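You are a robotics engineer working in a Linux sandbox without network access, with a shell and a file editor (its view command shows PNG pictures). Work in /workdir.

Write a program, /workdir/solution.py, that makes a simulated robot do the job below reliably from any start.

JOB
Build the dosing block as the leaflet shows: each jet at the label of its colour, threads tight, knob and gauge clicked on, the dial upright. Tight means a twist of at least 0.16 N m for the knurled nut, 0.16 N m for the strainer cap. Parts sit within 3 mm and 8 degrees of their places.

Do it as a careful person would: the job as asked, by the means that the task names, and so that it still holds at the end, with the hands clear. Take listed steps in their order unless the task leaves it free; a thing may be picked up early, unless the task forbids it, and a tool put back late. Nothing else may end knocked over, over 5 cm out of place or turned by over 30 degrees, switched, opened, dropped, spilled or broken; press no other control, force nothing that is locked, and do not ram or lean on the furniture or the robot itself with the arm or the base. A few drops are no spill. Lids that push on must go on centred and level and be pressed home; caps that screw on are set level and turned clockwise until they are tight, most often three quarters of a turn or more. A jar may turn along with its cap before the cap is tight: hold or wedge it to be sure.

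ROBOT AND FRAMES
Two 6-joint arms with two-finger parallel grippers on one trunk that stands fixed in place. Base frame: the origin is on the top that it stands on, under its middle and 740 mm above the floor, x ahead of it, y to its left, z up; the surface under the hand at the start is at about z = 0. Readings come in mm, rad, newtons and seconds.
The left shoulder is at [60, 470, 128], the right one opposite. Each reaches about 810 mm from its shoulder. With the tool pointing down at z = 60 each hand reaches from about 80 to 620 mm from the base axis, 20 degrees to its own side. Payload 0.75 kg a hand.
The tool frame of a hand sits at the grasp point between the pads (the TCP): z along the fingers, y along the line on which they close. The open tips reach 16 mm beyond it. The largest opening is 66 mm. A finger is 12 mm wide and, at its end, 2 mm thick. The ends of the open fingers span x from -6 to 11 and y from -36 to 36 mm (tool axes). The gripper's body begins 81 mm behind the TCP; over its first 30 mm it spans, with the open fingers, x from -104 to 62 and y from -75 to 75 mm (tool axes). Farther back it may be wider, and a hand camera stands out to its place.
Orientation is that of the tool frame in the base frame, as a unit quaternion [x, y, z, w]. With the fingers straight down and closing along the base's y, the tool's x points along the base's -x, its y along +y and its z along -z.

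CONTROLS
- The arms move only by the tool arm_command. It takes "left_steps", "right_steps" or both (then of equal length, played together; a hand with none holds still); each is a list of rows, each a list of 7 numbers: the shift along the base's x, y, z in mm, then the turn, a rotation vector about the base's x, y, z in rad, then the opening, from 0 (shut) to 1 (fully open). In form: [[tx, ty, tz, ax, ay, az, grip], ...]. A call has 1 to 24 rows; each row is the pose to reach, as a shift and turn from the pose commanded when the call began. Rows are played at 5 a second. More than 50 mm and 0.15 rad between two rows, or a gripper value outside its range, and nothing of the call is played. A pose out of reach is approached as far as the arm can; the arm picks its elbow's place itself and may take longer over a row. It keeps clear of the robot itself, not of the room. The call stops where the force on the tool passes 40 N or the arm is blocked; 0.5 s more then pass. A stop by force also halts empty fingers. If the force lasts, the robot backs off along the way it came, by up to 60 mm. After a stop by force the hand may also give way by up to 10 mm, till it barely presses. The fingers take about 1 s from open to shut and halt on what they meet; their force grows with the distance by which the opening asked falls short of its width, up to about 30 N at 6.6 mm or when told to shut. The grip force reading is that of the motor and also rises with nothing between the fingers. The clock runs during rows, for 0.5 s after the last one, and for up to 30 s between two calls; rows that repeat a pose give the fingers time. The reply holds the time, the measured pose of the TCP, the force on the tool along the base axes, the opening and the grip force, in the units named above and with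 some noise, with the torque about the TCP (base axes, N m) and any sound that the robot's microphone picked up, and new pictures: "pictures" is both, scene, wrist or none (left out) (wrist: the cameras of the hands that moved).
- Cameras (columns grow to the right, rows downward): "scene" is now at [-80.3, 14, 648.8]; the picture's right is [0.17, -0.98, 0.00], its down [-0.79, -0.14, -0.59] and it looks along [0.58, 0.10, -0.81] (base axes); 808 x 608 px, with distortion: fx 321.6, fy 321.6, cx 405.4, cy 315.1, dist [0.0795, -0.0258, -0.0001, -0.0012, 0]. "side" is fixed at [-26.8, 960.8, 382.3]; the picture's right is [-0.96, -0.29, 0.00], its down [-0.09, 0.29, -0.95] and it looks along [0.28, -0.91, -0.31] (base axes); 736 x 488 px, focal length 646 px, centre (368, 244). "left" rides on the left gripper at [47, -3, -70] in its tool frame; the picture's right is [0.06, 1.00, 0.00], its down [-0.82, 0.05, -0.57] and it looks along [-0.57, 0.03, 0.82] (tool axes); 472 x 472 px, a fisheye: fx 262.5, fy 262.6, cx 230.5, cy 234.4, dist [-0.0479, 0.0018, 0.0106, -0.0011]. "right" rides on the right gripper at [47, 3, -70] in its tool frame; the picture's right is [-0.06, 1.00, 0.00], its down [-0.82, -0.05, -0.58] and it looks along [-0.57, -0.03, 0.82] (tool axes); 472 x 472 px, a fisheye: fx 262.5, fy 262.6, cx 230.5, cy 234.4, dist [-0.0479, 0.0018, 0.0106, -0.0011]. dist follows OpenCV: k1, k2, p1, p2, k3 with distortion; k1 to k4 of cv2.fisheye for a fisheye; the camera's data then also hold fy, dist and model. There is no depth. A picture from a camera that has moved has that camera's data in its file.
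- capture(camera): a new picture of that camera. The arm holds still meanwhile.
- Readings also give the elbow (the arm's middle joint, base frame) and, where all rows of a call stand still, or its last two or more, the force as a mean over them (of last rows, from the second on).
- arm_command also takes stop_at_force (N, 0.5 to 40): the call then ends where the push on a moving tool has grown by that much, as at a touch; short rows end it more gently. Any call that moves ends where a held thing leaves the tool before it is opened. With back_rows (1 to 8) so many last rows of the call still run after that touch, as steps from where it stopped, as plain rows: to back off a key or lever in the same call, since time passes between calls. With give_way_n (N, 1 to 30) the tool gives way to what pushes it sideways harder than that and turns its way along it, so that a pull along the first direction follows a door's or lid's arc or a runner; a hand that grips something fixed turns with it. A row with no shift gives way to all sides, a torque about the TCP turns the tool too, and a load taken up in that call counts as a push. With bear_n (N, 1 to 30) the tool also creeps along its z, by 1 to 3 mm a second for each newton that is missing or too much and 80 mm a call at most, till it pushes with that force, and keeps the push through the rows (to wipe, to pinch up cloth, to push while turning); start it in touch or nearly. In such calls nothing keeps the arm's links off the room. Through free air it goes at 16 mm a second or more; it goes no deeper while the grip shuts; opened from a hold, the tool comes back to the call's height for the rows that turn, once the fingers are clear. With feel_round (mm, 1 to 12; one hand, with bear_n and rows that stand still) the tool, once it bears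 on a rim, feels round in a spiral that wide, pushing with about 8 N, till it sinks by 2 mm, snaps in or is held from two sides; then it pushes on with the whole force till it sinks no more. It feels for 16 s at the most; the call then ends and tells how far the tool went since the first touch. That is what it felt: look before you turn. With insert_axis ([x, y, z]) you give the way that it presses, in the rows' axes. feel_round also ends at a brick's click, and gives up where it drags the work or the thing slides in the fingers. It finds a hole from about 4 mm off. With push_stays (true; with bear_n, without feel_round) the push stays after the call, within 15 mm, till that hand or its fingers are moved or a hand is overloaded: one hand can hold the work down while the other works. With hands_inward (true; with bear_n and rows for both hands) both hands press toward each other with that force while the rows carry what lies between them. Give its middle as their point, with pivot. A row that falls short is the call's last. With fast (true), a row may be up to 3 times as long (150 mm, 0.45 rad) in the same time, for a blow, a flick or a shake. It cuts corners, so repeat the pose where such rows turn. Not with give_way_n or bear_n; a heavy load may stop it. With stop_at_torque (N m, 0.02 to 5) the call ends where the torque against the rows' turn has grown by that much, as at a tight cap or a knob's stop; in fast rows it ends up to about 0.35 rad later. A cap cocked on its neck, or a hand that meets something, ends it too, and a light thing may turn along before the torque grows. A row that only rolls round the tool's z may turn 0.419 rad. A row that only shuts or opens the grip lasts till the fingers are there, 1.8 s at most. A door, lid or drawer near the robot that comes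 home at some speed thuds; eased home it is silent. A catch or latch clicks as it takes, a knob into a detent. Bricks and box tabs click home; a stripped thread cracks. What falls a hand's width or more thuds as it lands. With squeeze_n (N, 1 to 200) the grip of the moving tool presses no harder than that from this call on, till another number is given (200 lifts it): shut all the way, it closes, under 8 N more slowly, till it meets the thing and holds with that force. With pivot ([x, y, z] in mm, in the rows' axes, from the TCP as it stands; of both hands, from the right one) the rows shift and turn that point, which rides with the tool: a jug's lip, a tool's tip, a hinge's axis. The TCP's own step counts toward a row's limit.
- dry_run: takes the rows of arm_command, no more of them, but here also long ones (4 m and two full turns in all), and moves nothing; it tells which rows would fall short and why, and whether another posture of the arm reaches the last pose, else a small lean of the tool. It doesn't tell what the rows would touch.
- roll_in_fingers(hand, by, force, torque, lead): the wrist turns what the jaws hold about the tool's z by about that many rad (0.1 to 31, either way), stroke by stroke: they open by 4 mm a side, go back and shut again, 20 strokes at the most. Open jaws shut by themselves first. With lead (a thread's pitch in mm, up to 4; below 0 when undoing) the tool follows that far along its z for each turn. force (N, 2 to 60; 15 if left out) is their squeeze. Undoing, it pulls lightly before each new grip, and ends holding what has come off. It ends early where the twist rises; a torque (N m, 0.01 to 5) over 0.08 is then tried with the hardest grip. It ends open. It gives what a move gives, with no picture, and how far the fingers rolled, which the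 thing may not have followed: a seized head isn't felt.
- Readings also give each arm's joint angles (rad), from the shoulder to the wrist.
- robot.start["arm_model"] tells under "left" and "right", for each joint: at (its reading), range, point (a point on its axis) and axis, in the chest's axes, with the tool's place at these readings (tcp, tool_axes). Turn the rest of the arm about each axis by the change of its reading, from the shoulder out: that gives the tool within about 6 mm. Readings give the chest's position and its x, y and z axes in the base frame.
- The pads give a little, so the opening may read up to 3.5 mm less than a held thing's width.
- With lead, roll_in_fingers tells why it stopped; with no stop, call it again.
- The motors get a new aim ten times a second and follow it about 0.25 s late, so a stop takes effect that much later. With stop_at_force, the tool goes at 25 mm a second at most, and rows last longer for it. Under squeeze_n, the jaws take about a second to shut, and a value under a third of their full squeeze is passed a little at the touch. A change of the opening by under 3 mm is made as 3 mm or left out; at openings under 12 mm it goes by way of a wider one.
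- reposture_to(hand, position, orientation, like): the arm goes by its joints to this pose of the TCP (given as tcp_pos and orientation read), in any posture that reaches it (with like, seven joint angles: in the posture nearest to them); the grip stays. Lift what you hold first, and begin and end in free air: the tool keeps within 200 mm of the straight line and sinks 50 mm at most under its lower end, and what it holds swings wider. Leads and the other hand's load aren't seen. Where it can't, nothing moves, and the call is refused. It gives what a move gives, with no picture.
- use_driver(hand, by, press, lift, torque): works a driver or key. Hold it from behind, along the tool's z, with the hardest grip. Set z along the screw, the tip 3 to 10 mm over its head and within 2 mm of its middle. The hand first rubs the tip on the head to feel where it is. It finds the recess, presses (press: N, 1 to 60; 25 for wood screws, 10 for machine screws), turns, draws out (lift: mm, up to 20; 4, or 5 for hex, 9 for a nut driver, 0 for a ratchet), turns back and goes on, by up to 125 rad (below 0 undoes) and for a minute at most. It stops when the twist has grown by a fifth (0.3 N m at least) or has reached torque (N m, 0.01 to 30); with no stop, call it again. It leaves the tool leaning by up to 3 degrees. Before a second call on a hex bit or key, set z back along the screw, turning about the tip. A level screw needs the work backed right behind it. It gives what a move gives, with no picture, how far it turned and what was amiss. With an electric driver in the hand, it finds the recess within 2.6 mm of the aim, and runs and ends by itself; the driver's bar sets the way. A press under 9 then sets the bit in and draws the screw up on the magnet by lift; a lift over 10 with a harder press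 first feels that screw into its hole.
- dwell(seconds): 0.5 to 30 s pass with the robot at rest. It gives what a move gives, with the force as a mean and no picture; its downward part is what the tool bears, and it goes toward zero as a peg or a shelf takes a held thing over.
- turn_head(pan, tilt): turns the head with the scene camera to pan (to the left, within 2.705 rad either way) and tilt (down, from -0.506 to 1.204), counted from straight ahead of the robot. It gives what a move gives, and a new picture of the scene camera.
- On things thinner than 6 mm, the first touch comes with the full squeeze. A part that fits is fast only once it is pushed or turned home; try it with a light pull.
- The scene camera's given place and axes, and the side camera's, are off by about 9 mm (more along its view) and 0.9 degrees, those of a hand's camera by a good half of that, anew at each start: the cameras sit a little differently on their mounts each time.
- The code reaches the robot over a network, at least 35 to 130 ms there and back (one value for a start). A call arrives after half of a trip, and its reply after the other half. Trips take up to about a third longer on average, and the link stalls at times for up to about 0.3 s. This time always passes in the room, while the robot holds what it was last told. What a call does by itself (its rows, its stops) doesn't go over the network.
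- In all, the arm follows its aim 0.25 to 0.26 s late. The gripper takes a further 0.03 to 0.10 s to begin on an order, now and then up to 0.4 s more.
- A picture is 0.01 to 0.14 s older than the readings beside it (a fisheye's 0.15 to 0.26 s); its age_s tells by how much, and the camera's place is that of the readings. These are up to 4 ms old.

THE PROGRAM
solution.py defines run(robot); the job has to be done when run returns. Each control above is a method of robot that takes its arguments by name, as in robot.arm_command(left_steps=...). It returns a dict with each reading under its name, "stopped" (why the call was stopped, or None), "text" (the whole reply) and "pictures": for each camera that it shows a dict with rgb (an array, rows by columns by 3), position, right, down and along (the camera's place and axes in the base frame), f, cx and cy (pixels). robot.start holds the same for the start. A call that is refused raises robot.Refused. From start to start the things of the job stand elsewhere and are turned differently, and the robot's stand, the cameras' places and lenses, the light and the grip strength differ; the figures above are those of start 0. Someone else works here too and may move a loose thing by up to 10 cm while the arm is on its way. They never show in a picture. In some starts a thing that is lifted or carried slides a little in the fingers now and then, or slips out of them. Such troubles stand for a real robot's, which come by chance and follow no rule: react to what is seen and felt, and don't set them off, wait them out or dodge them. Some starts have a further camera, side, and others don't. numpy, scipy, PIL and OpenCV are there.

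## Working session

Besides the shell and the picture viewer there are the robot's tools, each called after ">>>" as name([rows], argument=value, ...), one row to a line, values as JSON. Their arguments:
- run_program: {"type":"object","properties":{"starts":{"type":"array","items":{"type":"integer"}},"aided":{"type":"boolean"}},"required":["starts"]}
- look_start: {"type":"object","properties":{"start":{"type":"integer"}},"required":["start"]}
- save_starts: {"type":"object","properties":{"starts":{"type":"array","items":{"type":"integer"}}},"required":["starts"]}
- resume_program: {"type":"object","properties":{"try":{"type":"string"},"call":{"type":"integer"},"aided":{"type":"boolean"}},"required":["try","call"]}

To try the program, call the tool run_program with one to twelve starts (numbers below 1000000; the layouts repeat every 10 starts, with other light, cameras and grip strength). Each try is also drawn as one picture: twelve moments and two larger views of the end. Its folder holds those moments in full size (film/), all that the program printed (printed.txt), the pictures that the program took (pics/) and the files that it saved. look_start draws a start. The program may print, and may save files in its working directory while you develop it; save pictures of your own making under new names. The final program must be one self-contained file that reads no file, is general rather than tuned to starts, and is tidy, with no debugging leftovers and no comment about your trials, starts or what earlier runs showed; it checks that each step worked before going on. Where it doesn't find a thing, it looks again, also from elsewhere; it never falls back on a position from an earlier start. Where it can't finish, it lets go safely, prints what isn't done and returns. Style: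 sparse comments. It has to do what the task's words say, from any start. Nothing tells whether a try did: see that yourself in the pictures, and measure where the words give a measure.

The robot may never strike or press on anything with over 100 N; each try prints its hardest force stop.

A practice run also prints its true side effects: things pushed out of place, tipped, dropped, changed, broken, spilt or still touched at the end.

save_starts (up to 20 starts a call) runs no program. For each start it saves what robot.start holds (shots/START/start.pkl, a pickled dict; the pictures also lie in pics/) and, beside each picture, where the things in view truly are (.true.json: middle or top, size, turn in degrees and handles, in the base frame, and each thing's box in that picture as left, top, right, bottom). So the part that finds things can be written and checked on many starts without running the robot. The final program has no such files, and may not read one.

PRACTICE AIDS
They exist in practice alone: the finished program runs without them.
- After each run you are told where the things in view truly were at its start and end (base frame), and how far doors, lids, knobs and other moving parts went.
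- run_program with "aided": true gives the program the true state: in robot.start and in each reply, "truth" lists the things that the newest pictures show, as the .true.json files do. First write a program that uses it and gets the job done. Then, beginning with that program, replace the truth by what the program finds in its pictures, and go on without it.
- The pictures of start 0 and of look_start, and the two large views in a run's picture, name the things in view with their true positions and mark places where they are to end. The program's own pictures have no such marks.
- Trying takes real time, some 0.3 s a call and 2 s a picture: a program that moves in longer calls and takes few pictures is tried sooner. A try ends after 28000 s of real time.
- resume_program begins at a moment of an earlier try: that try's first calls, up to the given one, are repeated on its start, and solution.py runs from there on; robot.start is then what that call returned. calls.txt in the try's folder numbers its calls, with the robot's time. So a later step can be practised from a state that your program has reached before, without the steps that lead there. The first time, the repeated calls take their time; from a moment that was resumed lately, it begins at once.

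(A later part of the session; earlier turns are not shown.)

```bash
cd /workdir/dev; sed -n 1,400p p4_job.py
```

```text
# ---------------------------------------------------------------- the bench

TABLE = 2.0


def hand_points(gap):
    """Points on the outside of the fingers and of the hand's body, in the tool's frame."""
    fingers = [finger_hull(gap, side, np.arange(0, 61, 6)) for side in (1, -1)]
    boxes = (((40, 62), (-18, 18), -72), ((-104, -40), (-25, 25), -85), ((-40, 40), (-75, 75), -81))
    faces = [[[x, y, z] for x in np.linspace(*xs, 5) for y in np.linspace(*ys, 7)] for xs, ys, z in boxes]
    return np.concatenate(fingers), np.concatenate(faces)


def distance_to(points, pose, layers):
    local = pose.inv()(points)
    across = np.linalg.norm(local[..., :2], axis=-1)
    return np.min([np.hypot((across - radius).clip(0), np.maximum(bottom - local[..., 2], local[..., 2] - top).clip(0))
                   for radius, bottom, top in layers], 0)


def clutter(view, points):
    """How sharply the picture's colour changes at these points: a tray's rim or an unknown thing."""
    around = points[..., None, :] + 1.2 * np.array([EX, -EX, EY, -EY])
    colours = view.colours(around)
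    change = abs(colours[..., ::2, :] - colours[..., 1::2, :]).sum((-1, -2)) / (colours.sum(-1).mean(-1) + 60)
    return change * view.sees(around).all(-1)


class Bench:
    """What is where."""

    def __init__(self, block, arms):
        self.block = block
        self.robot_parts = [(Pose(arm.chain.shoulder * [1, 1, 0]), [(108, 0, 100)]) for arm in arms] + [(Pose(), [(60, 0, 700)])]
        self.loose, self.done, self.views, self.misses = [], [], [], []

    @property
    def fitted(self):
        return [Thing(step.kind, self.block.pose * pose) for step, pose in self.done]

    def beyond_block(self, point):
        return float(np.max(abs(self.block.pose.inv()(point)[:2]) - [125, 78]))

    def forget(self, thing):
        self.loose = [other for other in self.loose if other is not thing]

    def observe(self, view, centre, half, sought=None):
        """Notes the loose things that the picture shows. The sought kind may lie anyhow, also on the block."""
        def on_table(point):
            return (self.beyond_block(point) > 0 and apart(point, view.pose.p) < 1.5 * view.pose.p[2]
                    and all(distance_to(point, *part) > 0 for part in self.robot_parts))

        def on_block(point):
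            return self.beyond_block(point) <= -10 and all(apart(point, thing.middle) > 20 for thing in self.fitted)

        found = [thing for kind in KINDS for thing in detect(view, kind, centre, half, TABLE, on_table, kind is sought)]
        if sought:
            found += detect(view, sought, centre, half, self.block.pose(DECK * EZ)[2], on_block, True)
        fresh = []
        for thing in sorted(found, key=lambda thing: -thing.merit):
            def distinct(other):
                return apart(other.middle, thing.middle) > 0.8 * (other.kind.radius + thing.kind.radius)

            if all(map(distinct, fresh)) and sum(apart(miss, thing.middle) < 12 for miss in self.misses) < 3:
                fresh.append(thing)
                self.loose = [*filter(distinct, self.loose), thing]
        say(" observed", [(t.kind.name, *t.middle.round().astype(int).tolist(), round(t.score, 2), round(t.pose.tilt, 1)) for t in fresh])  #D
        return fresh

    def see_block(self, view, held=()):
        """Refines the block's pose. Tells whether the picture shows it there."""
        start, sharp = self.block.pose, view.scale(self.block.pose(DECK * EZ))
        for reaches in ((4, 3, 2, 1.5), (2, 1.5, 1.5)):
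            match = align(view, self.block.outline(view, [*self.fitted, *held]), view.pose.p * [1, 1, 0] + DECK * EZ,
                          (3, 3, 3, 0.01, 0.01, 0.02), [max(1.5, mm * sharp) for mm in reaches])
            self.block.pose = match.motion * self.block.pose
        say("block", match.score, match.seen, self.block.pose.minus(start) * [1, 1, 1, 57.3, 57.3, 57.3])  #D
        remember(block=self.block.pose)  #D
        if match.score < 0.5:
            self.block.pose = start
        return match.score >= 0.5

    def clearance(self, tool, gap, but=None):
        """The least distance between the hand and anything known."""
        fingers, body = map(tool, hand_points(gap))
        points = np.r_[fingers, body]
        solids = [(thing.pose, thing.kind.layers) for thing in self.loose + self.fitted
                  if thing is not but and norm(thing.pose.p - tool.p) < 220]
        solids += [(self.block.pose * pose, layers) for pose, layers in BOSSES] + self.robot_parts
        block = np.linalg.norm((abs(self.block.pose.inv()(points)) - [113, 67, DECK]).clip(0), axis=1)
        return min(body[:, 2].min() - 8, block.min(), *(distance_to(points, *solid).min() for solid in solids))

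    def clear_above(self, tool, gap):
        while self.clearance(tool, gap) < 10 and tool.p[2] < CRUISE:
            tool = tool.up(8)
        return tool

    def free_spots(self, near):
        """Bare, flat places on the table, the best first."""
        points = grid(np.array([250.0, near[1], 1]), 220, 2.5)
        disc = cv2.getStructuringElement(cv2.MORPH_ELLIPSE, (29, 29))
        rough = np.min([cv2.dilate(cv2.blur(np.where(view.sees(points), clutter(view, points), 1), (2, 2)), disc)
                        for view in self.views], 0)
        options = []
        for point, roughness in zip(points[::5, ::5].reshape(-1, 3), rough[::5, ::5].ravel()):
            room = min(self.beyond_block(point) + 15, norm(point) - 75, 470 - point[0],
                       *(apart(thing.middle, point) - thing.kind.radius for thing in self.loose))
            if room > 45 and roughness < 0.3:
                options.append((20 * max(roughness, 0.05) + apart(point, near) / 400 - min(room, 75) / 30, point))
        spots = []
        for cost, point in sorted(options, key=lambda option: option[0]):
            if all(apart(point, spot) > 30 for _, spot in spots):
                spots.append((cost, point))
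        return spots


# ---------------------------------------------------------------- picking up and putting down

SLIDES = ((0, 0, 0), (0, 6, 0), (0, 12, 0), (3.5, 0, 0), (-3.5, 0, 0), (0, 0, 0.17), (0, 0, -0.17), (0, 0, 0.38), (0, 0, -0.38))


def askew(held):
    """The angle between a held part's axis and the fingers."""
    return np.pi - held.tilt


def grasps(thing, awkward):
    """Tool poses in which the fingers close on the thing's held layer."""
    kind, tilt = thing.kind, thing.pose.tilt
    if tilt < 0.2:
        for yaw, lean in itertools.product(SPINS, (0, 0.17, -0.17, 0.35, -0.35) if awkward else (0,)):
            R = rot(yaw * EZ) @ rot(lean * EY) @ DOWN
            tips = kind.tips + (kind.height - 8 - kind.tips) * abs(lean) / 0.45
            yield Pose(thing.pose(tips * EZ) - R @ [0 if kind in (NUT, CAP) else PAD, 0, TIP], R)
        return
    _, bottom, top = kind.layers[kind.held]
    middle = thing.pose((bottom + top) / 2 * EZ if kind is not TAIL else 20 * EZ)
    for yaw in SPINS[::2] if tilt > 2.9 else bearing(thing.pose.axis) + np.array([0, np.pi]):
        for lean in (0, 0.35, -0.35, 0.7, -0.7, 0.8, -0.8, 0.9, -0.9):
            R = rot(yaw * EZ) @ rot(lean * EY) @ DOWN
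            room = middle[2] - thing.lowest - 2 - (TIP_FRONT - PAD) * abs(np.sin(lean))
            yield Pose(middle - R @ [PAD, 0, TIP - min(8, room / np.cos(lean))], R)


class Hand(Arm):
    """An arm that finds, grips and stands things on the bench."""

    bench = load = None
    liking = 0.0  # the angle of the last joint at which it prefers to grip

    def survey(self, turn, reach, sought=None):
        turn *= -np.sign(self.chain.shoulder[1])
        self.look_down(self.chain.shoulder + reach * heading(turn), turn, sought)

    def look_down(self, point, yaw, sought=None):
        pose = self.leaned(Pose([point[0], point[1], 190], rot(yaw * EZ) @ DOWN))
        if pose is not None:
            self.open()
            self.travel(pose)
            view = self.look()
            self.bench.views = [*self.bench.views[-11:], view]
            self.bench.observe(view, view.pose.p * [1, 1, 0], 250, sought)

    def hover(self, thing, R):
        pose = Pose([*thing.middle[:2], max(76, thing.middle[2] + thing.kind.height / 2 + 48)], R)
        return self.leaned(self.bench.clear_above(pose, FULL_GAP))

    def rate(self, thing, tool, view):
        """The cost of a grasp."""
        kind, gap, joints = thing.kind, thing.kind.width + 14, self.solve(tool)
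        if joints is None:
            return np.inf
        slant, room = askew(tool.inv() * thing.pose), self.bench.clearance(tool, gap, thing)
        cost = 0.1 * abs(joints[5] - self.liking) + 0.05 * abs(joints[5] - self.joints[5])
        cost += 0.4 * max(0, 9 - room) + 5 * (room < 2)
        if thing.pose.tilt < 0.2:
            cost += 4 * (np.pi - tool.tilt)
        else:
            cost += slant + (slant > 0.8) * (4 + 1.5 * (np.pi - tool.tilt) * (thing.pose.tilt < 2.2))
        if view is not None:
            low = tool(np.concatenate([hand_points(width)[0] for width in np.arange(kind.width + 2, gap + 3, 3)]))
            low = low[low[:, 2] < 17] * [1, 1, 0] + 9 * EZ
            if len(low):
                cost += 4 * np.mean(clutter(view, low) * ~hidden(low, view.pose.p, thing.pose, kind.layers, 2))
        return cost

    def grasp_for(self, thing, view=None, extra=lambda held: 0):
        """The cost and the tool's pose of the best grasp. With a view, it is also tried in a dry run."""
        if self.hover(thing, rot(bearing(thing.middle - self.chain.shoulder) * EZ) @ DOWN) is None:
            return np.inf, None
        options = []
        for awkward in (False, True):
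            rated = [(self.rate(thing, tool, view), tool) for tool in grasps(thing, awkward)]
            options = sorted(((cost + extra(tool.inv() * thing.pose), tool) for cost, tool in rated if cost < np.inf),
                             key=lambda option: option[0])
            if not awkward and thing.pose.tilt < 0.2 and cheapest(rated)[0] > 2:
                continue
            for cost, tool in options[:40 if awkward else 4]:
                if view is None or self.reaches(tool, thing.kind.width + 14):
                    return cost, tool
        return np.inf, None

    def recognise(self, thing, view):
        """The thing as a close picture shows it, or another of its kind, or None."""
        kind = thing.kind
        self.bench.forget(thing)
        seen = [other for other in self.bench.observe(view, thing.middle, 120, kind) if other.kind is kind]
        if not seen:
            seen = [other for other in settle(view, [Thing(kind, thing.pose)])
                    if other.merit > 0.48 and other.colour_share(view) > 0.25 and other.right_way_round(view)]
            self.bench.loose += seen
        return min(seen, key=lambda other: apart(other.middle, thing.middle), default=None)

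    def inspect(self, thing, extra):
        """Looks at a loose thing from close above. Returns it as seen, and its grasp."""
        kind, tool = thing.kind, self.grasp_for(thing)[1]
        for attempt in range(4):
            hover = tool and self.hover(thing, swing(tool.axis, -EZ) @ tool.R)
            if hover is None:
                self.bench.forget(thing)
                self.bench.misses.append(thing.middle)
                raise Trouble(f"the {self.side} hand cannot get at the {kind.name}")
            if attempt and apart(thing.middle, self.pose.p) < 14 and (attempt > 2 or abs(tool.minus(self.pose)[5]) < 0.6):
                return thing, tool
            self.open()
            self.travel(hover, hover.p[2] if apart(hover.p, self.pose.p) < 15 else CRUISE)
            view = self.look()
            thing = self.recognise(thing, view)
            if thing is None:
                break
            thing.refine(view, self.bench.loose)
            tool = self.grasp_for(thing, view, extra)[1]
            say("seen", kind.name, thing.pose.p, thing.pose.tilt * 57.3, thing.score, bearing(thing.pose.R[:, 0]) * 57.3)  #D
            remember(things=[(kind.name, thing.pose)])  #D
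        raise Trouble(f"the {kind.name} is not where it was seen")

    def pick(self, thing, tool):
        """Grips and lifts the thing."""
        kind = thing.kind
        self.set_gap(kind.width + 14 - 6 * any(apart(miss, thing.middle) < 12 for miss in self.bench.misses))
        if np.pi - tool.tilt > 0.2:
            self.travel(tool.up(kind.radius + 20), tool.p[2] + 80)
            before = thing.middle
            thing.fit(self.look(), (2, 2, 1, 0.02, 0.02, 0.05), (3, 2, 1.5, 1))
            say("leaned look", thing.score, thing.middle - before, askew(tool.inv() * thing.pose) * 57.3)  #D
            remember(things=[(kind.name, thing.pose)])  #D
            tool = Pose(tool.p + (thing.middle - before) * (thing.score > 0.5), tool.R)
        self.approach(tool, np.array([PAD, 0, TIP]))
        self.relax()
        self.bench.forget(thing)
        held = self.pose.inv() * thing.pose
        short = self.pose.p[2] - tool.p[2]
        if short < 5:
            self.set_gap(0)
        say("gripped", self.gap, held.p, "short", short)  #D
        if short >= 5 or not -4.5 < self.gap - kind.width < 2.5:
            self.bench.misses.append(thing.middle)
            self.bench.loose.append(thing)
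            raise Trouble(f"the fingers missed the {kind.name}")
        self.load = Thing(kind, Pose([held.p[0], 0, held.p[2]], swing(held.axis, unit(held.axis * [1, 0, 1])) @ held.R))
        self.move(self.pose.up(45), 12)

    def holds(self):
        return self.load is not None and self.gap > self.load.kind.width - 5

    def see_load(self):
        """Refines the held thing's pose in the hand. Returns the picture."""
        view = self.look()
        if not self.holds():
            raise Trouble(f"the {self.load.kind.name} slipped out of the fingers")
        kind, before, in_hand = self.load.kind, self.load.pose, view.at(self.mount)
        radius, bottom, top = kind.layers[kind.held]
        around = in_hand.project(before(np.r_[circle((bottom - 8) * EZ, radius + 7).points, circle(top * EZ, radius + 7).points]))
        in_hand.free = cv2.fillConvexPoly(view.free.copy(), cv2.convexHull(around.round().astype(np.int32)), 1)
        trials, expected = [], None
        for aside, drop, tilt in SLIDES:
            trial = Thing(kind, about(np.array([PAD, 0, TIP - 5]), np.array([aside, 0, drop, 0, tilt, 0])) * before)
            play = 0.04 if tilt else 0.03 * (kind.height / 40) ** 2
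            trial.fit(in_hand, (2, 0.7, 3, 0.01, play, 1e-4), (3, 2.5, 2, 1.5))
            trial.fit(in_hand, (1, 0.5, 1.5, 0.005, play / 2, 1e-4), (1, 0.7, 0.5))
            shown = in_hand.sees(trial.outline(in_hand).points).sum()
            expected = expected or max(shown, 1)
            trials.append((0.06 * (bool(trials) + bool(tilt)) - trial.score * min(1, shown / expected), trial))
        self.load = cheapest(trials)[1]
        say("held", [round(t.score, 2) for _, t in trials], self.load.pose.p, "moved", self.load.pose.minus(before) * [1, 1, 1, 57.3, 57.3, 57.3], "axis", self.load.pose.axis * 57.3)  #D
        remember(things=[(kind.name, self.pose * self.load.pose)])  #D
        return view

    def release(self):
        """Lets go as widely as there is room, and rises straight."""
        self.relax()
        place, thing = self.pose, Thing(self.load.kind, self.pose * self.load.pose, 1.0)
        self.set_gap(thing.kind.width + max((13, 19, 25), key=lambda extra: min(
            extra / 2, self.bench.clearance(place, thing.kind.width + extra) + 1)))
        self.load = None
        for height in (8, 22, 50):
            self.move(place.up(height), 12)
        return thing

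    def resting_poses(self, spot):
        """Poses for the held thing on that spot: standing if the hand can do that, else lying."""
        held = self.load.pose
        for spin in SPINS:
            if askew(held) < 0.9:
                yield Pose(spot, rot(spin * EZ))
            else:
                R = rot(spin * EZ) @ DOWN @ held.R
                thing = Thing(self.load.kind, Pose(R=swing(R[:, 2], unit(R[:, 2] * [1, 1, 0])) @ R))
                yield Pose(spot - thing.middle * [1, 1, 0] - thing.lowest * EZ, thing.pose.R)

    def resting_place(self, taker):
        """Where to put the held thing so that the taker can grip it well."""
        kind, options = self.load.kind, []
        near = np.array([200.0, 0, 0]) if taker is not self else (self.pose.p + [200, 0, 0]) / 2
        for rank, spot in self.bench.free_spots(near):
            here = []
            for goal in self.resting_poses(spot):
                tool = goal * self.load.pose.inv()
                joints = self.solve(tool)
                if joints is not None and self.solve(tool.up(40)) is not None:
                    room = self.bench.clearance(tool, kind.width + 14)
                    here.append((rank + 0.1 * abs(joints[5]) + 0.4 * max(0, 12 - room) + 9 * (room < 2), goal))
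            here = here[::2] if askew(self.load.pose) >= 0.9 else sorted(here, key=lambda option: option[0])[:1]
            options += [(cost + taker.grasp_for(Thing(kind, goal))[0], goal) for cost, goal in here]
            if rank + 1.0 > cheapest(options)[0] or len(options) > 80:
                break
        cost, goal = cheapest(options)
        if cost == np.inf:
            raise Trouble("there is no free place on the table")
        say("spot", goal.p, goal.axis, cost)  #D
        return goal

    def put_down(self, taker):
        for _ in range(3):
            goal = self.resting_place(taker)
            hover = goal.up(35) * self.load.pose.inv()
            self.travel(self.leaned(hover) or hover)
            view = self.see_load()
            carried = Thing(self.load.kind, self.pose * self.load.pose)
            others = [thing for thing in self.bench.observe(view, goal.p, 60) if apart(thing.middle, goal.p) < 45]
            for thing in others:
                if thing.kind is carried.kind or hidden(thing.middle[None], view.pose.p, carried.pose, carried.kind.layers, 4)[0]:
                    self.bench.forget(thing)
            if not any(thing in self.bench.loose for thing in others):
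                break
        held = self.load.pose
        if not self.approach(goal.up(9) * held.inv(), held.p):
            self.lower(goal.up(-9) * held.inv(), held.p, push=2.5, stride=1.5)
        thing = self.release()
        self.bench.loose.append(thing)
        say("put down", thing.pose.p, thing.pose.axis * 57.3)  #D


# ---------------------------------------------------------------- the job

WRIST_END, LEAD, THREAD, TIGHT = 2.55, 1.5, 17.0, 0.23


@dataclass
class Step:
    """A part and its place. Heights are those of its foot, in the block's frame."""
    kind: Kind
    site: np.ndarray
    clear: float       # top of what stands there before it
    entry: float       # where it would land on a rim if it were off centre
    seat: float
    fastening: str = None
    travel: float = 0.0  # how far fastening takes it down

    @property
    def rest(self):
        return self.seat + self.travel


def plan(colours):
    rim = PORTS[0][2]
    shoulder = rim + VALVE.height - VALVE.layers[0][2]
    jet_seat = shoulder - JETS["red"].layers[0][2]
    jet_top, pin_top, sieve_seat = jet_seat + JETS["red"].height, SPINDLE[2] + 12, DECK + 5
    return [*(Step(VALVE, port, rim, rim, shoulder - VALVE.height) for port in PORTS),
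            *(Step(JETS[colour], port, shoulder, shoulder, jet_seat) for colour, port in zip(colours, PORTS)),
            *(Step(TAIL, port, jet_top, jet_top, shoulder) for port in PORTS),
            *(Step(NUT, port, shoulder + TAIL.height, shoulder + TAIL.layers[0][2], rim - 7.6, "screw", 4.8) for port in PORTS),
            Step(STRAINER, STRAINER_PORT, STRAINER_PORT[2], STRAINER_PORT[2], sieve_seat),
            Step(CAP, STRAINER_PORT, sieve_seat + STRAINER.height, sieve_seat + STRAINER.height, STRAINER_PORT[2] - 7.6, "screw", 4.8),
            Step(GAUGE, SOCKET, SOCKET[2], SOCKET[2], SOCKET[2] - 10.2, "click", 1.6),
            Step(KNOB, SPINDLE, pin_top, pin_top, SPINDLE[2] + 0.3, "click", 1.6)]


class Job:
    def __init__(self, robot):
        self.robot = robot
        self.hands = [Hand(robot, "left"), Hand(robot, "right")]
        self.bench, self.steps, self.last_seen = None, [], None

    @property
    def block(self):
        return self.bench.block
```

```bash
cd /workdir/dev; sed -n 401,745p p4_job.py; cat dbg.py xs.py xd.py build.py
```

```text
    @property
    def remaining(self):
        return self.steps[len(self.bench.done):]

    def use(self, hand):
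        for other in self.hands:
            if other is not hand:
                other.park()
        return hand

    # ------------------------------------------------------------ finding

    def spot_block(self, fresh):
        """The block as the head's camera shows it."""
        if not fresh:
            score, block = find_block(View(self.robot.start["pictures"]["scene"]), np.array([300.0, 0, 0]), 260)
            if score > 0.6:
                return block
        for hand in self.hands:
            hand.park()
        for pan in (0.2, -0.3, 0.6):
            picture = self.robot.turn_head(pan=pan, tilt=1.0)["pictures"]["scene"]
            score, block = find_block(View(picture), np.array([300.0, 0, 0]), 300)
            if score > 0.5:
                return block
        raise Trouble("the dosing block is not to be seen")

    def prepare(self, fresh):
        if self.bench and not fresh:  #D
            return  #D
        block = self.spot_block(fresh)
        self.bench, self.steps = Bench(block, self.hands), plan(block.colours)
        self.hands.sort(key=lambda hand: norm(hand.chain.shoulder - block.pose.p))
        for hand in self.hands:
            hand.bench = self.bench
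            calibrate(self.use(hand), block, known=hand is not self.hands[0])
            for turn, reach in ((0.6, 450), (0.8, 290), (0.1, 320)):
                hand.survey(turn, reach)
        say("loose", [(t.kind.name, *t.pose.p.round().astype(int).tolist()) for t in self.bench.loose])  #D

    def find_block_again(self, hand):
        last = self.block.pose
        for yaw, height in ((0, 240), (1.6, 240), (-1.6, 280)):
            yaw += bearing(last.p - hand.chain.shoulder)
            hand.travel(hand.leaned(Pose(last.p * [1, 1, 0] + height * EZ, rot(yaw * EZ) @ DOWN), 1.0) or hand.pose)
            view = hand.look()
            _, block = find_block(view, last.p, 130, colours=self.block.colours)
            if block is not None:
                self.block.pose = Pose([*block.pose.p[:2], last.p[2]], rot(bearing(block.pose.R[:, 0]) * EZ))
                if self.bench.see_block(view):
                    return
            self.block.pose = last
        raise Trouble("the dosing block is not to be seen")

    def search(self, kind):
        """Looks round more and more widely, and pauses after each look."""
        yield
        for point in [] if self.last_seen is None else [self.last_seen]:
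            hand = self.use(min(self.hands, key=lambda hand: norm(hand.chain.shoulder - point)))
            for turn in (0, 2.1, -2.1):
                yield hand.look_down(point, bearing(point - hand.chain.shoulder) + turn, kind)
        for hand in self.hands:
            for turn, reach in ((0.1, 320), (0.6, 450), (0.8, 290), (0.1, 470), (1.1, 450), (-0.1, 400), (1.3, 330), (0.85, 560)):
                yield self.use(hand).survey(turn, reach, kind)

    def find(self, kind):
        for _ in self.search(kind):
            for thing in sorted((thing for thing in self.bench.loose if thing.kind is kind), key=lambda thing: -thing.merit):
                if any(hand.grasp_for(thing)[1] is not None for hand in self.hands):
                    self.last_seen = thing.middle
                    return thing
        raise Trouble(f"no {kind.name} is to be found within reach")

    def fetch(self, fitter, step):
        """Gets the step's part upright into the fitter's fingers."""
        def effort(hand):
            cost, tool = hand.grasp_for(thing)
            return cost + 6 * (hand is not fitter or not tool or askew(tool.inv() * thing.pose) > 0.2)

        for _ in range(6):
            for hand in self.hands:
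                if hand is fitter and hand.load and askew(hand.load.pose) < 0.2:
                    return
                if hand.load:
                    hand.put_down(fitter)
            thing = self.find(step.kind)
            hand = self.use(min(self.hands, key=effort))
            turned = step.kind is GAUGE and hand is fitter
            hand.pick(*hand.inspect(thing, lambda held: turned and min(9, self.spin_for(hand, step, held)[0] / 2)))
        raise Trouble(f"the {step.kind.name} cannot be gripped upright")

    # ------------------------------------------------------------ fitting

    def tool_for(self, step, held, height, spin):
        """The tool's pose with the part's foot at that height over its place."""
        tops = [pose(done.kind.height * EZ) for done, pose in self.bench.done if done.site is step.site]
        middle = (tops[-1] + step.site) / 2 if tops and not step.fastening else step.site
        return self.block.pose * Pose([middle[0], middle[1], height], rot(spin * EZ)) * held.inv()

    def spin_for(self, hand, step, held):
        """The cost and the angle of the part's turn with which the camera sees the block best."""
        options = []
        for spin in [0.0] if step.kind is GAUGE else SPINS:
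            tool = self.tool_for(step, held, step.seat, spin)
            joints = hand.solve(tool)
            if joints is not None:
                eye = self.block.pose.inv()(tool(hand.mount.p))
                cost = norm(eye[:2] * [0.6, 1]) / 40 + max(0, abs(joints[5]) - 2.2)
                cost += 0.4 * max(0, 6 - self.bench.clearance(tool.up(3), step.kind.width + 10))
                options.append((cost + (step.fastening == "screw") * max(0, joints[5] - 0.8), spin))
        return cheapest(options)

    def fitter_for(self, step):
        for hand in self.hands:
            point = self.block.pose([*step.site[:2], step.entry + 40])
            if hand.solve(Pose(point, rot(bearing(point - hand.chain.shoulder) * EZ) @ DOWN)) is not None:
                return hand
        raise Trouble("the block is out of reach")

    def foot(self, hand):
        """The height of the held part's foot on the block."""
        return self.block.pose.inv()(hand.pose(hand.load.pose.p))[2]

    def insert(self, hand, step):
        """Sets the held part into its place, and keeps hold of it."""
        spin = self.spin_for(hand, step, hand.load.pose)[1]
        if spin is None:
            hand.put_down(hand)
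            raise Trouble(f"the {step.kind.name} has to be gripped another way")
        hover = self.tool_for(step, hand.load.pose, step.clear + 22, spin)
        hand.travel(hand.leaned(hover) or hover)
        view = hand.see_load()
        held = hand.load.pose
        if hand.load.score < 0.45 or askew(held) > 0.2:
            hand.put_down(hand)
            raise Trouble(f"the {step.kind.name} has shifted in the fingers")
        if not self.bench.see_block(view, [Thing(step.kind, hand.pose * held)]):
            self.find_block_again(hand)
            raise Trouble("the block has been moved")
        touched = hand.approach(self.tool_for(step, held, step.clear + 3, spin), held.p)
        for height, stride in ((step.entry + 2, 6), (step.entry - 3, 1.5), (step.rest - 6, 3.5)):
            touched = touched or hand.lower(self.tool_for(step, held, height, spin), held.p, stride=stride)
        say("foot", self.block.pose.inv()(hand.pose(held.p)) - [*step.site[:2], step.rest], touched, "drag", hand.drag)  #D
        if touched and hand.holds() and min(step.rest + 3.5, step.entry - 7.5) < self.foot(hand) < step.entry + 4:
            hand.play(np.zeros((4, 6)), bear_n=8, feel_round=3)
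            say("felt", self.foot(hand) - step.rest, hand.reply["text"][:200])  #D
        if not touched or not hand.holds() or self.foot(hand) > step.rest + 3.5:
            raise Trouble(f"the {step.kind.name} did not go into its place")

    def stroke(self, hand, turned, twists):
        """Turns the held part on by one stroke of the wrist. Tells whether it became tight."""
        while hand.joints[5] > 0.2 - WRIST_END:
            angle, free = min(0.9, hand.joints[5] + WRIST_END), np.median(twists)
            late = turned + WRIST_END - hand.joints[5] + angle > THREAD
            feed = -LEAD * angle / (2 * np.pi) + np.clip(0.15 * (hand.force[2] - (2.0 if turned else 5.0)), -0.6, 0.6)
            reply = hand.roll(angle, np.r_[feed * EZ, 0, 0, 0], 0.06 if late else 0.14, stop_at_torque=0.14)
            say(" turn", turned + WRIST_END - hand.joints[5], hand.twist, hand.force, self.foot(hand), hand.pose.axis[:2] * 57.3)  #D
            twists.append(hand.twist)
            nudges = 6 * bool(reply["stopped"])
            while (nudges > 0 or hand.twist > free + 0.1) and hand.joints[5] > -0.25 - WRIST_END:
                before, nudges = hand.twist, nudges - 1
                hand.roll(0.025 if before < free + TIGHT else 0.005)
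                say(" nudge", hand.joints[5], hand.twist, hand.force, self.foot(hand))  #D
                if min(before, hand.twist) > free + TIGHT:
                    say("tight", before, hand.twist, free, "turned", turned + WRIST_END - hand.joints[5], "foot", self.foot(hand))  #D
                    return True
        return False

    def screw(self, hand, step):
        """Turns the part tight, stroke by stroke."""
        hand.relax()
        twists, turned = [], 0.0
        part = hand.pose * hand.load.pose
        place = Pose(part(step.kind.tips * EZ) + TIP * EZ, self.block.pose.R @ DOWN)
        while turned < 2.5 * THREAD:
            hand.set_gap(step.kind.width + 17)
            hand.unwind(WRIST_END, place)
            twists.append(max(0.03, abs(hand.twist)))
            hand.load.pose = hand.pose.inv() * part
            hand.set_gap(0)
            if not hand.holds():
                break
            tight = self.stroke(hand, turned, twists)
            turned += WRIST_END - hand.joints[5]
            if tight:
                early = turned < 2 * WRIST_END
                hand.roll(-turned if early else -0.06)
                if not early:
                    return
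                break
            part, place = hand.pose * hand.load.pose, Pose(hand.pose.p, place.R)
        if hand.shift(np.r_[15 * EZ, 0, 0, 0], 2, stop_at_force=10)["stopped"]:
            hand.release()
        raise Trouble(f"the {step.kind.name} does not get tight")

    def press(self, hand, step):
        """Pushes down till the part snaps in, but not much deeper than that takes."""
        start = hand.pose.p[2]
        for _ in range(30):
            if hand.snapped or hand.force[2] > 35 or hand.pose.p[2] < start - step.travel - 3:
                break
            hand.play([[0, 0, -1.5, 0, 0, 0]])
            say(" press", hand.force, hand.pose.p[2] - start, hand.sounds)  #D

    def click(self, hand, step):
        """Pushes the part home: in the grip, and with the shut fingertips if it still has not clicked."""
        self.press(hand, step)
        hand.release()
        for _ in range(3):
            if not hand.snapped:
                hand.set_gap(0)
                top = self.block.pose([*step.site[:2], step.rest + step.kind.height])
                tool = Pose(top - hand.pose.R @ [PAD, 0, TIP], hand.pose.R)
                if hand.approach(tool.up(4), np.zeros(3)) or hand.lower(tool.up(-6), np.zeros(3), stride=1.5):
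                    self.press(hand, step)
                hand.relax()
                hand.move(hand.pose.up(35), 12)
        if not hand.snapped:
            print(f"the {step.kind.name} was pressed home, but no click was heard")

    def seen_in_place(self, hand, step):
        """The part's pose on the block, and whether that is its place. The pose is None if it does not show."""
        seat, pose = Pose([*step.site[:2], step.seat]), None
        below = [thing for thing in self.bench.fitted if thing.kind is not step.kind or apart(thing.middle, self.block.pose(step.site)) > 20]
        hand.open()
        for turn in (0, 1.2, -2.4):
            if turn:
                hand.travel(hand.leaned(Pose(hand.pose.p, rot(turn * EZ) @ hand.pose.R)) or hand.pose, hand.pose.p[2] + 20)
            view = hand.look()
            if not self.bench.see_block(view, [Thing(step.kind, self.block.pose * seat)]) and turn:
                self.find_block_again(hand)
                view = hand.look()
            thing = Thing(step.kind, self.block.pose * seat)
            thing.fit(view, (1.5, 1.5, 3, 0.03, 0.03, 1e-4), (3, 2, 1.5, 1, 0.7), below)
            say("PLACED", step.kind.name, thing.score, (self.block.pose.inv() * thing.pose).minus(seat) * [1, 1, 1, 57.3, 57.3, 57.3])  #D
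            remember(things=[(step.kind.name, thing.pose)])  #D
            if thing.score > 0.5:
                pose = self.block.pose.inv() * thing.pose
                if apart(pose.p, seat.p) < 3 and abs(pose.p[2] - seat.p[2]) < 3 and pose.tilt < 0.13 and (
                        step.fastening or thing.right_way_round(view)):
                    return pose, True
        return pose, False

    def turn_dial(self, hand, step, pose, held):
        """Grips the fitted gauge as it was held before, and turns its dial upright."""
        hand.set_gap(FULL_GAP)
        tool = self.block.pose * pose * held.inv()
        hand.travel(tool.up(45), hand.pose.p[2])
        hand.approach(tool, held.p)
        hand.load = Thing(GAUGE, hand.pose.inv() * self.block.pose * pose)
        hand.set_gap(0)
        for _ in range(4):
            hand.roll(0.7 * bearing((self.block.pose.inv() * hand.pose * hand.load.pose).R[:, 0]), stop_at_torque=0.3)
        self.click(hand, step)

    def fasten(self, hand, step):
        held = hand.load.pose
        if step.fastening == "screw":
            self.screw(hand, step)
        self.bench.done.append((step, Pose([*step.site[:2], step.seat])))
        if step.fastening == "screw":
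            hand.release()
        else:
            self.click(hand, step)
        pose, placed = self.seen_in_place(hand, step)
        for _ in range(3):
            if step.kind is GAUGE and placed and abs(bearing(pose.R[:, 0])) > 0.06:
                self.turn_dial(hand, step, pose, held)
                pose, placed = self.seen_in_place(hand, step)
        if not placed:
            print(f"the {step.kind.name} is fast, but the pictures do not confirm its place")

    def leave(self, hand, step):
        """Lets go of a part that sits loosely, and checks it."""
        hand.release()
        pose, placed = self.seen_in_place(hand, step)
        if not placed:
            self.last_seen = self.block.pose(step.site)
            if pose is not None:
                self.bench.loose.append(Thing(step.kind, self.block.pose * pose, 1.0))
            raise Trouble(f"the {step.kind.name} does not sit in its place")
        self.bench.done.append((step, pose))

    def fit_next(self, attempt):
        for step in self.remaining[:1]:
            hand = self.fitter_for(step)
            for other in self.hands:
                other.liking = 1.3 * ((attempt + 1) % 3 - 1)
            if hand.load and attempt % 2 == 0:
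                hand.put_down(hand)
            self.fetch(hand, step)
            hand.sounds = ""
            self.insert(self.use(hand), step)
            checkpoint(self)  #D
            if step.fastening:
                self.fasten(hand, step)
            else:
                self.leave(hand, step)

    def recover(self):
        """Gets the hands clear of the work, with what they still hold."""
        for hand in self.hands:
            if hand.load:
                hand.set_gap(0)
                if not hand.holds():
                    hand.load, self.last_seen = None, hand.pose.p
            if not hand.load and hand.grip == 0:
                hand.set_gap(hand.gap + 12)
            hand.rise(CRUISE)

    def persist(self, action, tries):
        for attempt in range(tries):
            try:
                if attempt:
                    self.recover()
                return action(attempt)
            except (Trouble, self.robot.Refused) as trouble:
                print(f"attempt {attempt + 1}: {trouble}")
        raise Trouble("gave up")

    def withdraw(self, _):
        for hand in self.hands:
            if hand.load:
                self.use(hand).put_down(hand)
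        for hand in self.hands:
            hand.park()

    def work(self):
        try:
            self.persist(self.prepare, 4)
            while self.remaining:
                checkpoint(self)  #D
                self.persist(self.fit_next, 12)
        except Trouble:
            print("not done:", ", ".join(step.kind.name for step in self.remaining) if self.bench else "everything")
        try:
            self.recover()
            self.persist(self.withdraw, 3)
        except Trouble:
            print("the hands could not be withdrawn")


def run(robot):
    Job(robot).work()


# ---- debugging
import pickle, time, traceback, zlib
np.set_printoptions(suppress=True, linewidth=220, precision=2)
LOG = []
NCALL = [0]
def say(*a):
    if isinstance(a[0], str) and len(a[0]) - len(a[0].lstrip()) > globals().get("LOUD", 0): return
    with open("say.txt", "a") as f: _print(f"[{NCALL[0]}]", *[np.round(x, 2) if isinstance(x, (float, np.ndarray)) else x for x in a], file=f)
import builtins; _print = builtins.print
def print(*a): _print(f"[{NCALL[0]}]", *a); say("PRINT", *a)
class Spy:
    def __init__(s, robot): s._r = robot; s.start = robot.start; s.Refused = robot.Refused; s.keep("start", {}, robot.start)
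    def keep(s, name, k, r):
        r2 = dict(r); r2["pictures"] = {n: dict(p, rgb=cv2.imencode(".png", p["rgb"])[1]) for n, p in (r.get("pictures") or {}).items()}
        LOG.append(dict(r2, call=name, args=k, n=NCALL[0]))
    def __getattr__(s, name):
        def f(**k):
            r = getattr(s._r, name)(**k); NCALL[0] += 1; s.keep(name, k, r)
            if r.get("stopped"): say("STOPPED", r["stopped"])
            if "out of reach" in r.get("text", ""): say("SHORT")
            return r
        return f
def remember(**k): LOG[-1].update({n: copy.deepcopy(v) for n, v in k.items()})
def plain(x):
    if isinstance(x, Pose): return ("Pose", x.p, x.R)
    if isinstance(x, dict): return {k: plain(v) for k, v in x.items()}
    if isinstance(x, (list, tuple)): return [plain(v) for v in x]
    return x
_look = Arm.look
def look(self):
    v = _look(self); remember(side=self.side, cam=v.pose, tool=self.pose, mount=self.mount, gain=self.gain, errors=self.errors); return v
Arm.look = look
class Freezer(pickle.Pickler):
    def persistent_id(s, o):
        if isinstance(o, type) and o.__module__ == Pose.__module__: return ("class", o.__name__)
        if isinstance(o, Kind): return ("kind", o.name)
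        if isinstance(o, Step): return ("step", [x is o for x in s.job.steps].index(True), s.job.block.colours)
        if isinstance(o, Spy): return ("robot",)
        if isinstance(o, dict) and "text" in o and "pictures" in o: return ("reply",)
class Thawer(pickle.Unpickler):
    def persistent_load(s, p):
        if p[0] == "class": return globals()[p[1]]
        if p[0] == "kind": return [k for k in KINDS if k.name == p[1]][0]
        if p[0] == "step":
            s.steps = s.steps or plan(p[2]); return s.steps[p[1]]
        return s.robot if p[0] == "robot" else s.robot.start
def checkpoint(job):
    if not globals().get("SAVE"): return
    with open(f"state_{NCALL[0]}.pkl", "wb") as f:
        p = Freezer(f); p.job = job; p.dump(job)
    say("checkpoint", len(job.bench.done))
def restore(robot, path):
    t = Thawer(open(path, "rb")); t.robot, t.steps = robot, None; job = t.load(); job.steps = t.steps or plan(job.block.colours)
    NCALL[0] = int(path.split("_")[-1][:-4]); return job
_run = run
def run(robot):
    t = time.time()
    try: _run(Spy(robot))
    except Exception: print(traceback.format_exc())
    pickle.dump(plain(LOG), open("log.pkl", "wb")); print("calls", NCALL[0], "real", round(time.time() - t), "cpu", round(time.process_time()), "sim", LOG[-1].get("time_s"))
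SAVE=True
LOUD=1
SAVE=True
LOUD=1
_pick=Hand.pick
def pick(self, thing, tool):
    _pick(self, thing, tool)
    key=len(self.bench.done); b=self.bench
    if not hasattr(b,'sab'): b.sab=set()
    if key in b.sab: return
    b.sab.add(key)
    rng=np.random.default_rng(int(abs(b.block.pose.p[0])*1000)+key)
    if rng.random()>(0.4 if key<12 else 0.8): return
    mode=rng.choice(['drop','tilt'])
    if mode=='drop':
        self.move(self.pose.up(rng.uniform(0,70)))
    else:
        for _ in range(20):
            t=Pose(self.pose.p+25*EZ, rot(heading(rng.uniform(0,6.3))*rng.uniform(0.6,1.0))@self.pose.R)
            if self.solve(t) is not None and self.bench.clearance(t,66)>15: self.move(t); break
    print('SABOTAGE',mode,thing.kind.name,self.pose.p.round())
    self.set_gap(66); self.set_gap(0)
    raise Trouble('slipped')
Hand.pick=pick
_persist=Job.persist
def persist(self,action,tries):
    if tries!=12: return _persist(self,action,tries)
    try: _persist(self,action,6)
    except Trouble:
        step=self.remaining[0]; print('SKIPPED',step.kind.name); self.recover()
        self.bench.done.append((step,Pose([*step.site[:2],step.seat])))
        for h in self.hands:
            if h.load: h.put_down(h)
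Job.persist=persist
import sys,re,glob
# build.py [final|debug] [extra files...]
mode=sys.argv[1]; src=''.join(open(f).read() for f in sorted(glob.glob('/workdir/dev/p[0-9]_*.py')))
if mode=='final':
    src=''.join(l for l in src.splitlines(True) if not l.rstrip().endswith('#D'))
    open('/workdir/solution.py','w').write(src)
else:
    lib=src+'\nnp.set_printoptions(suppress=True,linewidth=220,precision=2)\ndef say(*a):\n    if VERBOSE: print(*[np.round(x,2) if isinstance(x,(float,np.ndarray)) else x for x in a])\nVERBOSE=True\ndef remember(**k): pass\n'
    open('/workdir/dev/lib.py','w').write(lib)
    if mode=='debug':
        extra=[open(f).read() for f in sys.argv[2:]]
        open('/workdir/solution.py','w').write(src+'\n\n'+'\n'.join(extra)+open('/workdir/dev/dbg.py').read())
print(len(src.splitlines()),'lines')
```

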